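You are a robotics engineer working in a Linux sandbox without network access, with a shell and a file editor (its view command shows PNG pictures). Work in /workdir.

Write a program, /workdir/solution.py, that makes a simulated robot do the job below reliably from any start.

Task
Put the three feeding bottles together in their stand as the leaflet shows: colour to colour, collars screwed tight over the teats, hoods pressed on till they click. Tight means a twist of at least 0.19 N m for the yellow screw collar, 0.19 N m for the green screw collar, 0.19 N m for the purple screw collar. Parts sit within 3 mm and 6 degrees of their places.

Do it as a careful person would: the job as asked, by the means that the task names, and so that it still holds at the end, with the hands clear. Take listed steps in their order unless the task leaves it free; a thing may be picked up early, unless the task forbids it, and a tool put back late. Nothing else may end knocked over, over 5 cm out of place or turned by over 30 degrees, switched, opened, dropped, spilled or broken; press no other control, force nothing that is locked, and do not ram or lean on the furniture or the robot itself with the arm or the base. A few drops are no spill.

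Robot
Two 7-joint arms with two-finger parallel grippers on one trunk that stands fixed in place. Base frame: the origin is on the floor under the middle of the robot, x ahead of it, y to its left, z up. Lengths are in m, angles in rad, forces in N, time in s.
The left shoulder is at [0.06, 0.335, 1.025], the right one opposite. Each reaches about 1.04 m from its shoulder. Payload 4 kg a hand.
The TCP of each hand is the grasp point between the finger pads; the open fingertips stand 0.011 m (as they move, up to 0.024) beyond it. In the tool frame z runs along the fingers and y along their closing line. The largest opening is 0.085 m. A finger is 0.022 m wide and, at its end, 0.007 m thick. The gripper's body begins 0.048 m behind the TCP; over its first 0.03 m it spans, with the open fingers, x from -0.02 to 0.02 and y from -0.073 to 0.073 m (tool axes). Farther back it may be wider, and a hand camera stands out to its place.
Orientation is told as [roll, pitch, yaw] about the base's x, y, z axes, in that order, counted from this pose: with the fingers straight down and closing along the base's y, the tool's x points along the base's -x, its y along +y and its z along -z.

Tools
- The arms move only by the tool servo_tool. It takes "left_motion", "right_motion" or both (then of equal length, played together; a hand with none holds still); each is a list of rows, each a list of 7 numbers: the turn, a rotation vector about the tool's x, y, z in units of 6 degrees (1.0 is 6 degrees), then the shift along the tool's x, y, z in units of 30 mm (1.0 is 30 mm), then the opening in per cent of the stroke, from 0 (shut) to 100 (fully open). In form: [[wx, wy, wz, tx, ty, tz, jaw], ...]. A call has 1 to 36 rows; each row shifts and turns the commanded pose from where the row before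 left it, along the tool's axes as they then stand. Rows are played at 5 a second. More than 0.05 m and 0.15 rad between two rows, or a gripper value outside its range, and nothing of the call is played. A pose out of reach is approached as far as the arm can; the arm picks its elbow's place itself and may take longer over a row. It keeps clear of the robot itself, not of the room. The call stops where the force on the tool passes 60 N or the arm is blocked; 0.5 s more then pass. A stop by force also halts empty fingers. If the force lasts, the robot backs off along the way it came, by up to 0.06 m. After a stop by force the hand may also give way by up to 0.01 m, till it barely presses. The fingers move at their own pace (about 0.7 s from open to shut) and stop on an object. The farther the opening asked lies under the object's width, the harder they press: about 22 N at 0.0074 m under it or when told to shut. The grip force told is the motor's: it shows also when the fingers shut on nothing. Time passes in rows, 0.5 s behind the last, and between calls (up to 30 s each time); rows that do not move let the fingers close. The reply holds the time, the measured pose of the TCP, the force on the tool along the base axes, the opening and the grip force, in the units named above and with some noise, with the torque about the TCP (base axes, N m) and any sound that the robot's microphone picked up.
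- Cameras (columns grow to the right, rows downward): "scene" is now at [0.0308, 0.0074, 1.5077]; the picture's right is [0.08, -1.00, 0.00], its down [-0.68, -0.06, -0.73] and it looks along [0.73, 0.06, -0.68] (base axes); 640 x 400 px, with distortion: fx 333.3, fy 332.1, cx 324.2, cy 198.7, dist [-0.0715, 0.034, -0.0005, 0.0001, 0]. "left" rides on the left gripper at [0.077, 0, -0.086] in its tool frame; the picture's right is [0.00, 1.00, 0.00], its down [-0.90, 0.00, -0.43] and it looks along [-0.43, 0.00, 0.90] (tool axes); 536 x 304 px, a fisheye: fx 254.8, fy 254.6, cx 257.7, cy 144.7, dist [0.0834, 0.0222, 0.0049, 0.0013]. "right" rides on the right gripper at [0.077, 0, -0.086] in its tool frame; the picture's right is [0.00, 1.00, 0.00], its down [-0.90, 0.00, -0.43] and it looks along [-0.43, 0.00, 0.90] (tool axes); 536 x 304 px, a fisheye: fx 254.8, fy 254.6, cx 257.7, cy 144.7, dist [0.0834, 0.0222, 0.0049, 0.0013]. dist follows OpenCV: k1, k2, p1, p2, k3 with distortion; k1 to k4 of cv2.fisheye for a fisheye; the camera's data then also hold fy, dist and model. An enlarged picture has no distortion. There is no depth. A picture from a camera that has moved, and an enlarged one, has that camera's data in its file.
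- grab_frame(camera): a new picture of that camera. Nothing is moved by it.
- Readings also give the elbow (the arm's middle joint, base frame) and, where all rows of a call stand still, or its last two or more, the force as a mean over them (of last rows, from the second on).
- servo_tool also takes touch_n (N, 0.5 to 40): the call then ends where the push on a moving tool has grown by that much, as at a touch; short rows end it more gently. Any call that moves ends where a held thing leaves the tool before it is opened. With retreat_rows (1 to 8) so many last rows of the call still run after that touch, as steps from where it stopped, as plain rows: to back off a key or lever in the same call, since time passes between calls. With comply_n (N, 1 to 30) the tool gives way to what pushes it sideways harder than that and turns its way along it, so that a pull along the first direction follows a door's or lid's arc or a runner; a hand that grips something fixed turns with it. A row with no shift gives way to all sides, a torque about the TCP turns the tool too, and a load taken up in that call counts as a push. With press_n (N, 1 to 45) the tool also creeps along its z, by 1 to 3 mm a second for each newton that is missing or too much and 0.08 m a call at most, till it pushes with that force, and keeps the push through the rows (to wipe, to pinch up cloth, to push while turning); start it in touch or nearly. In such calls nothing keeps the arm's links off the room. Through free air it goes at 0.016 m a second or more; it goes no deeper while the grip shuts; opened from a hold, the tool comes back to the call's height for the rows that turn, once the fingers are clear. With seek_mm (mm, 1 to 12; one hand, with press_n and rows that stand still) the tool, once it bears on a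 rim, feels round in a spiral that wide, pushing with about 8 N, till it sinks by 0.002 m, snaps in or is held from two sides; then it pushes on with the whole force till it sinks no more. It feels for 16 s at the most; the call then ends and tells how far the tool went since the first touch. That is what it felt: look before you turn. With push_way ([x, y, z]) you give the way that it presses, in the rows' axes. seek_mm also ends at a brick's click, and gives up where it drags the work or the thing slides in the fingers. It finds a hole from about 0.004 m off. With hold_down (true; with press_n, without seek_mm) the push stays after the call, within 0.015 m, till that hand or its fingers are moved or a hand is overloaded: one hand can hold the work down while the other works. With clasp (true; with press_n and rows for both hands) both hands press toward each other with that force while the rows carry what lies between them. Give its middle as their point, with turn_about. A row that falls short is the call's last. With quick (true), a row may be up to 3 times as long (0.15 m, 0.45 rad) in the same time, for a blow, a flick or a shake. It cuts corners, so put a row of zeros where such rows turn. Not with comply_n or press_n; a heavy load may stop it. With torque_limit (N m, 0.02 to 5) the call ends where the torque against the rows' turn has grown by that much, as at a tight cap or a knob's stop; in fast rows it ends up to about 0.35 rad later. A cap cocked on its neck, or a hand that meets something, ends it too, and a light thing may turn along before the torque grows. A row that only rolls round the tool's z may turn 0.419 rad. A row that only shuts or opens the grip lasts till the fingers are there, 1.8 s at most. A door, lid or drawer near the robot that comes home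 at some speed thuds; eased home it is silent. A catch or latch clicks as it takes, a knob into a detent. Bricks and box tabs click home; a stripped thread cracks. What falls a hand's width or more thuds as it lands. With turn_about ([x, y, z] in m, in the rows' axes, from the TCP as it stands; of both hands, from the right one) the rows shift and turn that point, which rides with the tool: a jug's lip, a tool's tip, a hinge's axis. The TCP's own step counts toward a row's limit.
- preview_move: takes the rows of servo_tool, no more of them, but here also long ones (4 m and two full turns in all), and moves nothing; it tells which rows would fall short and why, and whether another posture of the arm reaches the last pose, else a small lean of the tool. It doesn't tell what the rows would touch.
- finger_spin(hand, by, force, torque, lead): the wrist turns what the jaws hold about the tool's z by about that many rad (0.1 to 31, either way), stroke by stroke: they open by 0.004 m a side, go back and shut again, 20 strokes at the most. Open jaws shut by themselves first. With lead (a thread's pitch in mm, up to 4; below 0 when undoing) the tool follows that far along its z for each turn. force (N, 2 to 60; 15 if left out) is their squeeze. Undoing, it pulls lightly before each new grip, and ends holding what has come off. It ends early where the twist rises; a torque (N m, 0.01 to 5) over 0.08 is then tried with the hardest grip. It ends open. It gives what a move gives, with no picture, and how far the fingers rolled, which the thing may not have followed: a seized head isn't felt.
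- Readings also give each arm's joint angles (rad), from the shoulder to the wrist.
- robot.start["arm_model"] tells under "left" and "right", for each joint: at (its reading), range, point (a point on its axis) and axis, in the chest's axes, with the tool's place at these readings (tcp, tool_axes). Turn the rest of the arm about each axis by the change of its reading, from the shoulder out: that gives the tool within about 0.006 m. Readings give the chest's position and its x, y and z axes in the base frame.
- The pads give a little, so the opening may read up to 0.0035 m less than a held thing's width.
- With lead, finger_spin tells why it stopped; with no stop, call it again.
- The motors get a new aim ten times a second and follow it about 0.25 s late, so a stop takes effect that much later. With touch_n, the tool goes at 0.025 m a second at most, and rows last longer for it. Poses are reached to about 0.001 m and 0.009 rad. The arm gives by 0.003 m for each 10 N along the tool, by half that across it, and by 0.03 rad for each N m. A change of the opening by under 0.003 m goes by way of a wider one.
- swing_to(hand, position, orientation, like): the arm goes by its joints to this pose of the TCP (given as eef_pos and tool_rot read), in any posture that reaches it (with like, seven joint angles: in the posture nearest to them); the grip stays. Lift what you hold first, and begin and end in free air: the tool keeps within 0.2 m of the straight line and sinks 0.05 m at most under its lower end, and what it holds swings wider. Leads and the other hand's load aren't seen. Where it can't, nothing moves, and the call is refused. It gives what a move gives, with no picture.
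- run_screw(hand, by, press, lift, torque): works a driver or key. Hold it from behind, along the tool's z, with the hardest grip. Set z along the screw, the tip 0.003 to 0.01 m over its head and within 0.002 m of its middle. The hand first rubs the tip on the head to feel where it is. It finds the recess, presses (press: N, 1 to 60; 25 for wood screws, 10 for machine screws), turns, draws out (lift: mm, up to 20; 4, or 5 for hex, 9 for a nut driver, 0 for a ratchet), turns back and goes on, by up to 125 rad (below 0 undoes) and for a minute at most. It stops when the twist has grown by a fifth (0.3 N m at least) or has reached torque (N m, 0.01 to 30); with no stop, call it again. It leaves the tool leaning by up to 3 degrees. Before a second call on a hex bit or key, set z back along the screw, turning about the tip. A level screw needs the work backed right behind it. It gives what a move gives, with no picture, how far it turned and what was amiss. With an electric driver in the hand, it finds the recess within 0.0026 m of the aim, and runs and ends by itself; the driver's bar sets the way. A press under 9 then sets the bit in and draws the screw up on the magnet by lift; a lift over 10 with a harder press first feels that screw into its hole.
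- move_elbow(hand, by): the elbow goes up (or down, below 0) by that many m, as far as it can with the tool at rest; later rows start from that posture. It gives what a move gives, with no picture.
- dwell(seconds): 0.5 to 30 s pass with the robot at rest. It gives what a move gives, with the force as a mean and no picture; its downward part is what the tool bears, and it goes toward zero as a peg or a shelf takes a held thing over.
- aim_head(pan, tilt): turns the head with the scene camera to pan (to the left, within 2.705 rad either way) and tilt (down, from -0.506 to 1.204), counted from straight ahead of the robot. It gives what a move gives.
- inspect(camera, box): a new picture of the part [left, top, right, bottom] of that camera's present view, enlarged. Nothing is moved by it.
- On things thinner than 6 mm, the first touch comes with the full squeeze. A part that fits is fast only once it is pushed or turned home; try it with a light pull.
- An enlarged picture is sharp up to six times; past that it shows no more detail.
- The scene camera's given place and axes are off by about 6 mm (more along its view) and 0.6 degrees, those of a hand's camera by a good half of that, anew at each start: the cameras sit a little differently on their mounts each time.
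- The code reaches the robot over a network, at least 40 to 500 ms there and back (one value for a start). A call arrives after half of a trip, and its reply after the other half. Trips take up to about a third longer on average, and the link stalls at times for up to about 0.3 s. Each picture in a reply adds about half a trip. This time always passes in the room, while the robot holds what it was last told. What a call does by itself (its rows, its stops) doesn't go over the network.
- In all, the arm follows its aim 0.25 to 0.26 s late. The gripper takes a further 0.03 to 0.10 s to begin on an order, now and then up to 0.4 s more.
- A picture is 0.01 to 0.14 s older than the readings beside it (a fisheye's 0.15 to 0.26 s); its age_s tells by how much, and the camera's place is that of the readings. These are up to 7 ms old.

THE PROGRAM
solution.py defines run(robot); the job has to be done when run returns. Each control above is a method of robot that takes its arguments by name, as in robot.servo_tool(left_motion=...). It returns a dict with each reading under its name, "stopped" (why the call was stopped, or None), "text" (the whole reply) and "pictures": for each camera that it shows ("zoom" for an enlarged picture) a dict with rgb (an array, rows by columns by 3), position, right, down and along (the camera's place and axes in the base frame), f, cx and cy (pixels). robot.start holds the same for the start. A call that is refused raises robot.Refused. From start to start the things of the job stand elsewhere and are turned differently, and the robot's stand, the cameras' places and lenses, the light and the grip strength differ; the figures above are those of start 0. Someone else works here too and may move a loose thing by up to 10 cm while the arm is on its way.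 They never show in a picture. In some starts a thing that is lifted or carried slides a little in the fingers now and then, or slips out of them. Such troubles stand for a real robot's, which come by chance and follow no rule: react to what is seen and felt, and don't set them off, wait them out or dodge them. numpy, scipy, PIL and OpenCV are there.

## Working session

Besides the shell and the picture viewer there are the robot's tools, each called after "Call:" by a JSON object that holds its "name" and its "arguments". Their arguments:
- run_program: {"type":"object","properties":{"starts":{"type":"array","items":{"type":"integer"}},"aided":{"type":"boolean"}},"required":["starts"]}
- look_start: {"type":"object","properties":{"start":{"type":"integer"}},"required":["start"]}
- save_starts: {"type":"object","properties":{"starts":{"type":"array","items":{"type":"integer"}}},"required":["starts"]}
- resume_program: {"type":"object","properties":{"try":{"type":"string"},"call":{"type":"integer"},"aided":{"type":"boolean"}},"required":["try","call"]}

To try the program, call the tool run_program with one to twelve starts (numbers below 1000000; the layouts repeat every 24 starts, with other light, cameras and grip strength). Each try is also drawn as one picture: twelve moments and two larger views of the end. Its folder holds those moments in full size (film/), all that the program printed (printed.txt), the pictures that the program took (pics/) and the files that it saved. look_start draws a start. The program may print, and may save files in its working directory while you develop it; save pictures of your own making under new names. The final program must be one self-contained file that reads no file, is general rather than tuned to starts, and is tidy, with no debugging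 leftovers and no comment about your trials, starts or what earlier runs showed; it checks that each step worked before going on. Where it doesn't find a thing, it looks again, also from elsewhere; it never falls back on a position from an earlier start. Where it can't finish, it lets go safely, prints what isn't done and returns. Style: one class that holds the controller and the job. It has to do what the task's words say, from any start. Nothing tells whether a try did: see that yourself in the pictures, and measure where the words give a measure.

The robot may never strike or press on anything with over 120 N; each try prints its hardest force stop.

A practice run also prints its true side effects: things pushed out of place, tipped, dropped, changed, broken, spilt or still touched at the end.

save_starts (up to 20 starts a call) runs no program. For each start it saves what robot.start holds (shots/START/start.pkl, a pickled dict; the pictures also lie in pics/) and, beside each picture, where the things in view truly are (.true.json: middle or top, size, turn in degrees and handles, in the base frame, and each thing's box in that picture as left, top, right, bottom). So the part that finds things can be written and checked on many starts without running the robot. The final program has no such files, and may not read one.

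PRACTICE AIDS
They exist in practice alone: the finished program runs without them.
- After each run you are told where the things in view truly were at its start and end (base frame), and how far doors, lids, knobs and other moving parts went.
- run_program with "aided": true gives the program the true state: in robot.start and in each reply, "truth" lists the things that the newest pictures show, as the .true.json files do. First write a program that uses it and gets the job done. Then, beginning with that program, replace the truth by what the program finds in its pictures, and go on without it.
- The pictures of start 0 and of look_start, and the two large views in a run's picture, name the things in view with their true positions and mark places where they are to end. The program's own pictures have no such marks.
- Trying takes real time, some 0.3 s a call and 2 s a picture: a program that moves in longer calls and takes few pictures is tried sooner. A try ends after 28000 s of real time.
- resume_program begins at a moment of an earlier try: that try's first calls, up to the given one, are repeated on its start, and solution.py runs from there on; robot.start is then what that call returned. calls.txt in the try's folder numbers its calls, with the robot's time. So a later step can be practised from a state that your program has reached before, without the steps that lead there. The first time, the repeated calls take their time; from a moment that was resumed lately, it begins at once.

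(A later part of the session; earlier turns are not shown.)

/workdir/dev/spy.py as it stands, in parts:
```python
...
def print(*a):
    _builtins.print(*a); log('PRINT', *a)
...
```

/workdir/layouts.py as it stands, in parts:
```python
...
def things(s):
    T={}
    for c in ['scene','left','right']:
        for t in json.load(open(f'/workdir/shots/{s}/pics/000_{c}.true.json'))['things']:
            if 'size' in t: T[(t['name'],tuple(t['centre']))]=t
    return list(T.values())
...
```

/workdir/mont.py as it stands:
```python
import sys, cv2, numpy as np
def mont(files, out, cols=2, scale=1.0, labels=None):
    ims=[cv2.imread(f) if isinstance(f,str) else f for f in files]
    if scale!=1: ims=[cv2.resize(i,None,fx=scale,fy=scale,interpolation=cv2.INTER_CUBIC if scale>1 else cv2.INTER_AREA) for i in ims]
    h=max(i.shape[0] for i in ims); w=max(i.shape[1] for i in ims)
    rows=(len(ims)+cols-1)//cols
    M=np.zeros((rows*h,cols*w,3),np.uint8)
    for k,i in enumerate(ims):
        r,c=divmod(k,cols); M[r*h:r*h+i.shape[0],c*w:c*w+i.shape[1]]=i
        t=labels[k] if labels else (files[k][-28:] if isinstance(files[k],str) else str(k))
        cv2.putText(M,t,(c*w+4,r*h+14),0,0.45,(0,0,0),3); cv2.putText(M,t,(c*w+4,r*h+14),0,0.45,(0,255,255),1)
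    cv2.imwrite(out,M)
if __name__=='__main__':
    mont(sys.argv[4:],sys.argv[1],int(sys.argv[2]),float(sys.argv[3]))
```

View /workdir/view/a.png

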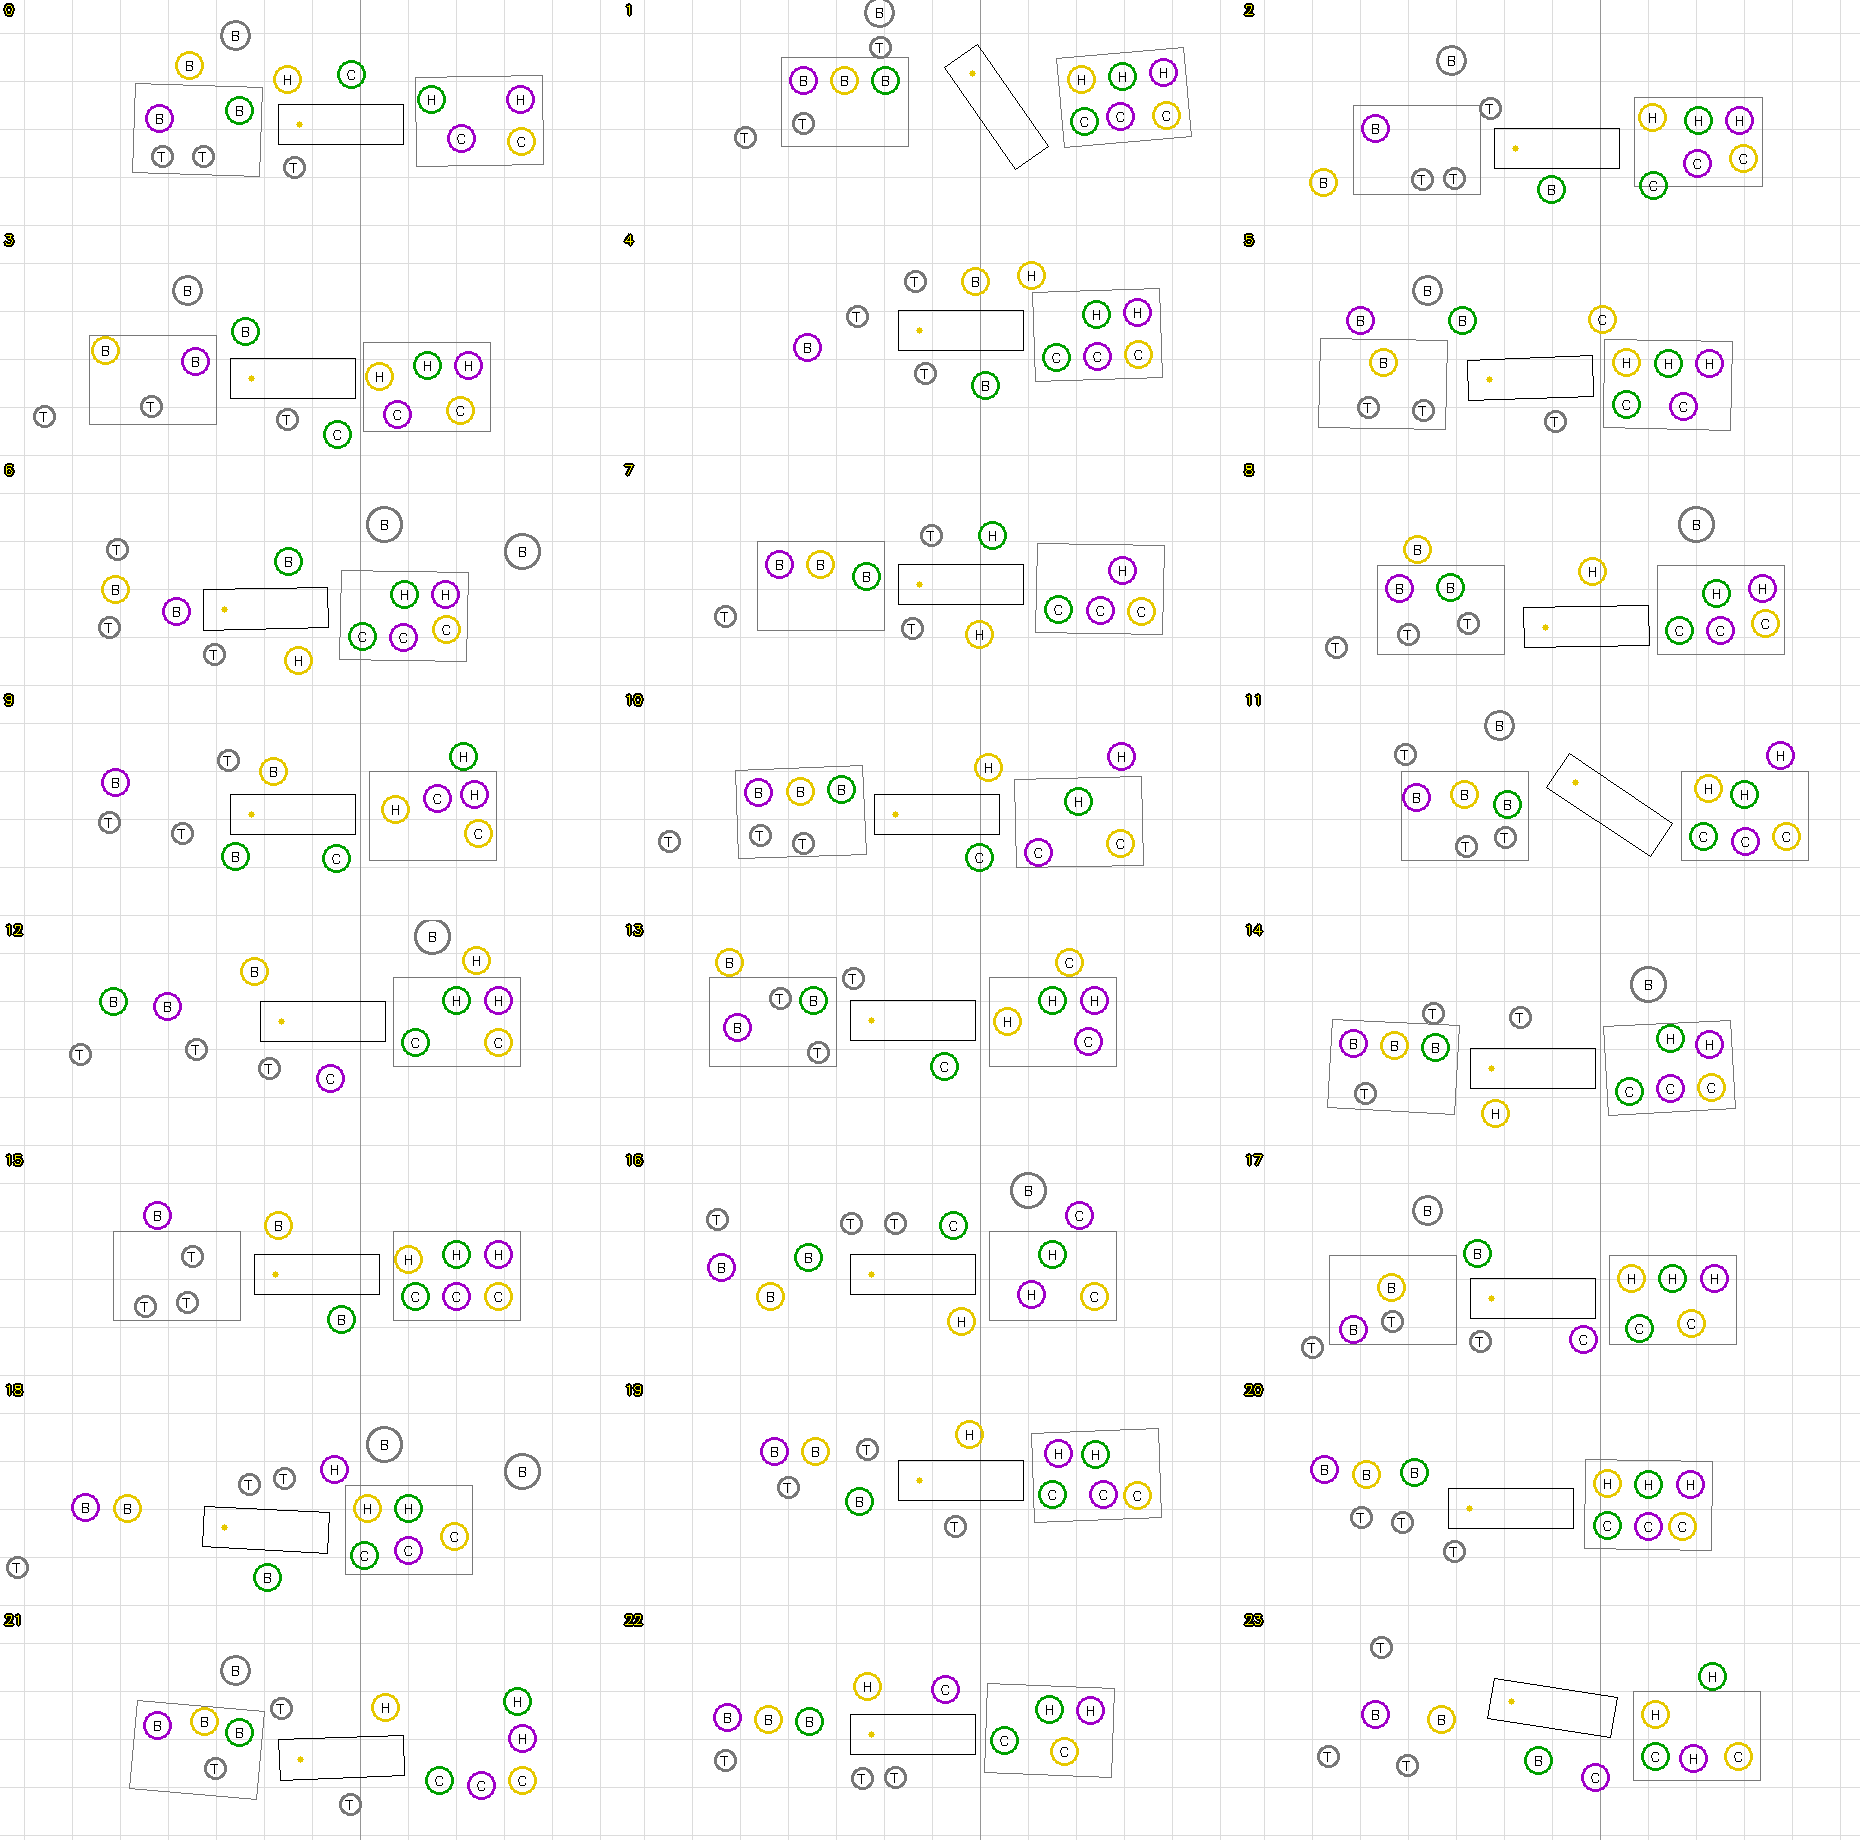

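View /workdir/start0/pics/000_scene.png

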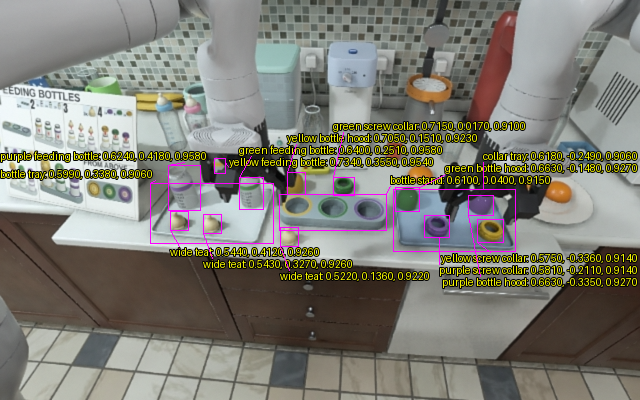

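```bash
cd /workdir && cat old/exp11.py old/exp10.py | head -120; ls runs/016_start8/pics | head -40; python3 mont.py view/b.png 3 1 $(ls runs/015_start6/pics/*_left.png runs/015_start6/pics/*_right.png | grep -v 000_) $(ls runs/015_start9/pics/*_left.png runs/015_start9/pics/*_right.png | grep -v 000_)
```

```text
def run(robot):
    d=Dev(robot); L='left'; R='right'; d.jaw[R]=0; d.jaw[L]=0
    H=np.array([0.5225,0.028])
    for i in range(14):
        r=d.play(R,[[0,0,0.5,0,0,0,0]]+[[0,0,0,0,0,0,0]]*6,'turn')
        print('   L',r['left_torque'][2])
        if i%3==2: d.snap(R); d.tell('screw','green feed',near=H)
    d.grip(R,80); d.go(R,[*H,1.10],None)
    d.snap(R); d.tell('screw','green feed',near=H)
    d.grip(L,80); p,P=d.cmd[L]; d.go(L,p-0.08*P[:,2])
    d.go(L,[0.40,0.05,1.05],down(np.pi,0.8)); d.go(L,[0.40,0.2,1.12],down(np.pi,0))
    d.go(R,[0.45,-0.15,1.15],down(-1.0))
    d.go(R,[0.45,-0.15,1.15],down(-np.pi/2-1e-3))
    P=down(np.pi/2,np.radians(100))
    d.go(L,[0.45,0.15,1.15],down(np.pi/2,0.8));d.go(L,[0.45,0.10,1.20],P,jaw=100)
    for yaw in (-np.pi/2,-np.pi,):
        d.go(R,[0.45,-0.15,1.15],down(yaw))
        for jaw in (100,78):
            d.grip(R,jaw); r=d.snap(L,[158,0,358,250]); print('POSE',d.r['right_eef_pos'],d.r['right_tool_rot'],d.r['right_opening'])
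def run(robot):
    d=Dev(robot); L='left'; R='right'; d.jaw[R]=0; d.jaw[L]=0
    H=np.array([0.5225,0.028])
    for k in range(4):
        d.grip(R,80)
        d.go(R,d.cmd[R][0],down(np.pi+0.6))
        d.grip(R,0)
        for i in range(7):
            r=d.play(R,[[0,0,1.4,0,0,0,0]]+[[0,0,0,0,0,0,0]]*3,'turn')
            print('   L',r['left_torque'][2])
            if r['right_torque'][2]>0.3: break
        d.snap(R); d.tell('screw','green feed',near=H)
        if r['right_torque'][2]>0.3: break
    d.grip(R,80); d.go(R,[*H,1.10],None)
    d.grip(L,80); p,P=d.cmd[L]; d.go(L,p-0.08*P[:,2])
    d.snap(L,[168,0,348,230]); d.tell('screw','green feed',near=H)
    d.go(L,[0.40,0.05,1.05],down(np.pi,0.8)); d.go(L,[0.40,0.2,1.12],down(np.pi,0))
    off=fetch(d,R,'green bottle hood',[0.591,-0.242],0.932,down(np.pi),1.10,jaw=85)
    d.go(R,[*H,1.10])
    d.fine(R,[*H,1.075],None,off=off*[1,1,0]+[0,0,0.028],touch_n=4)
    d.snap(R); d.tell('hood','green feed',near=H)
    p=d.cmd[R][0]
    d.go(R,[p[0],p[1],1.03],None,tag='in',touch_n=4,step=0.003)
    d.snap(R); d.tell('hood','screw',near=H)
    p=d.cmd[R][0].copy()
    for i in range(10):
        p[2]-=0.002
        r=d.go(R,p.copy())
        if 'click' in r['text']: break
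    d.snap(R); d.tell('hood','screw',near=H)
000_left.json
000_left.png
000_right.json
000_right.png
000_scene.json
000_scene.png
016_zoom.json
016_zoom.png
019_zoom.json
019_zoom.png
024_zoom.json
024_zoom.png
029_zoom.json
029_zoom.png
034_zoom.json
034_zoom.png
046_left.json
046_left.png
047_zoom.json
047_zoom.png
048_zoom.json
048_zoom.png
049_zoom.json
049_zoom.png
063_right.json
063_right.png
064_zoom.json
064_zoom.png
065_zoom.json
065_zoom.png
066_zoom.json
066_zoom.png
```

View /workdir/view/b.png

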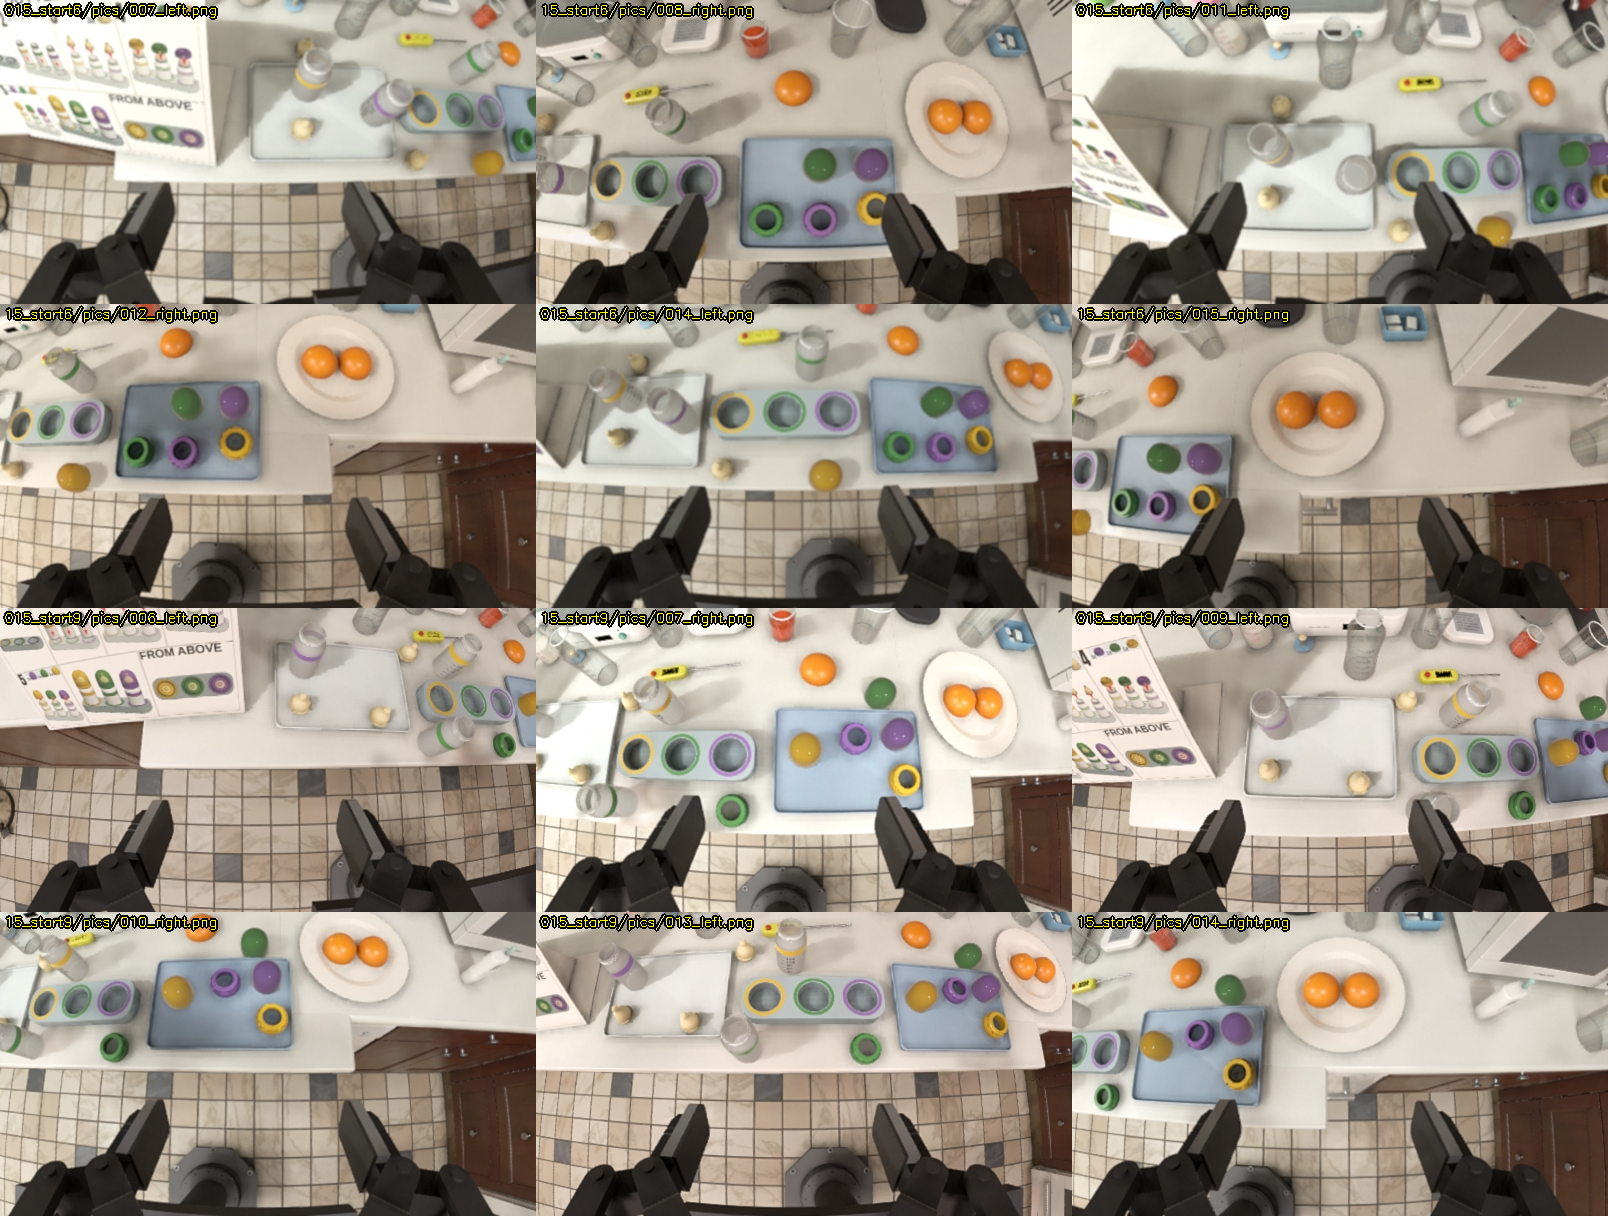

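```bash
cd /workdir && cat dev/c1.py; for r in 004 005 006 007 008 009 010 011 012; do echo $r $(ls runs/$r*/pics/*.png | wc -l); done; python3 mont.py view/b.png 5 0.7 $(ls runs/008*/pics/*zoom.png runs/009*/pics/*zoom.png runs/016*/pics/*zoom.png 2>/dev/null| head -20); python3 - <<'E'
from layouts import things
for s in range(24):
    for t in things(s):
        if t['foot_top_z'][0] not in (0.9,0.904) or t.get('tilt',0): print(s,t['name'],t['centre'],t['foot_top_z'],t.get('tilt'))
E
```

```text
def run(robot):
    robot=Spy(robot); j=Job(robot); r=np.radians
    log(j.pose)
    j.move({h:[*j.pose[h][:2],max(1.22,j.pose[h][2]),*j.pose[h][3:]] for h in HANDS})
    j.move({h:[0.40,SIDE[h]*0.33,1.22,*j.pose[h][3:]] for h in HANDS})
    j.move({h:[0.40,SIDE[h]*0.33,1.22,0,0] for h in HANDS})
    stand=None
    for L,R in (([0.40,0.60,1.22,0,r(38)],[0.52,-0.05,1.22,0,r(38)]),([0.52,0.42,1.22,0,r(38)],[0.40,-0.22,1.22,0,r(38)]),([0.40,0.18,1.22,0,r(38)],[0.50,-0.40,1.22,0,r(38)])):
        j.move({'left':L,'right':R})
        for h in HANDS:
            robot.grab_frame(camera=h)
            for t in robot.truth:
                if 'stand' in t['name']: stand=np.array(t['centre'])+[0,0,0.015]
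    for h in HANDS:
        o='right' if h=='left' else 'left'
        j.move({o:[0.36,SIDE[o]*0.45,1.22,0,r(10)],h:[0.42,SIDE[h]*0.2,1.22,0,r(20)]})
        b=j.bearing(h,stand)
        for dh,lean,d in ((-55,30,0.28),(0,50,0.33),(0,25,0.27),(55,30,0.28)):
            j.move({h:j.look_pose(stand,b+r(dh),r(lean),d)})
            robot.inspect(camera=h,box=[128,0,388,190])
    j.move({h:[0.36,SIDE[h]*0.45,1.22,0,r(10)] for h in HANDS})
004 13
005 15
006 15
007 11
008 22
009 2
010 21
011 21
012 13
2 green screw collar [0.483, -0.111, 0.915] [0.905, 0.926] 0
6 orange half [0.68, -0.338, 0.922] [0.905, 0.939] 0
18 orange half [0.68, -0.338, 0.922] [0.905, 0.939] 0
```

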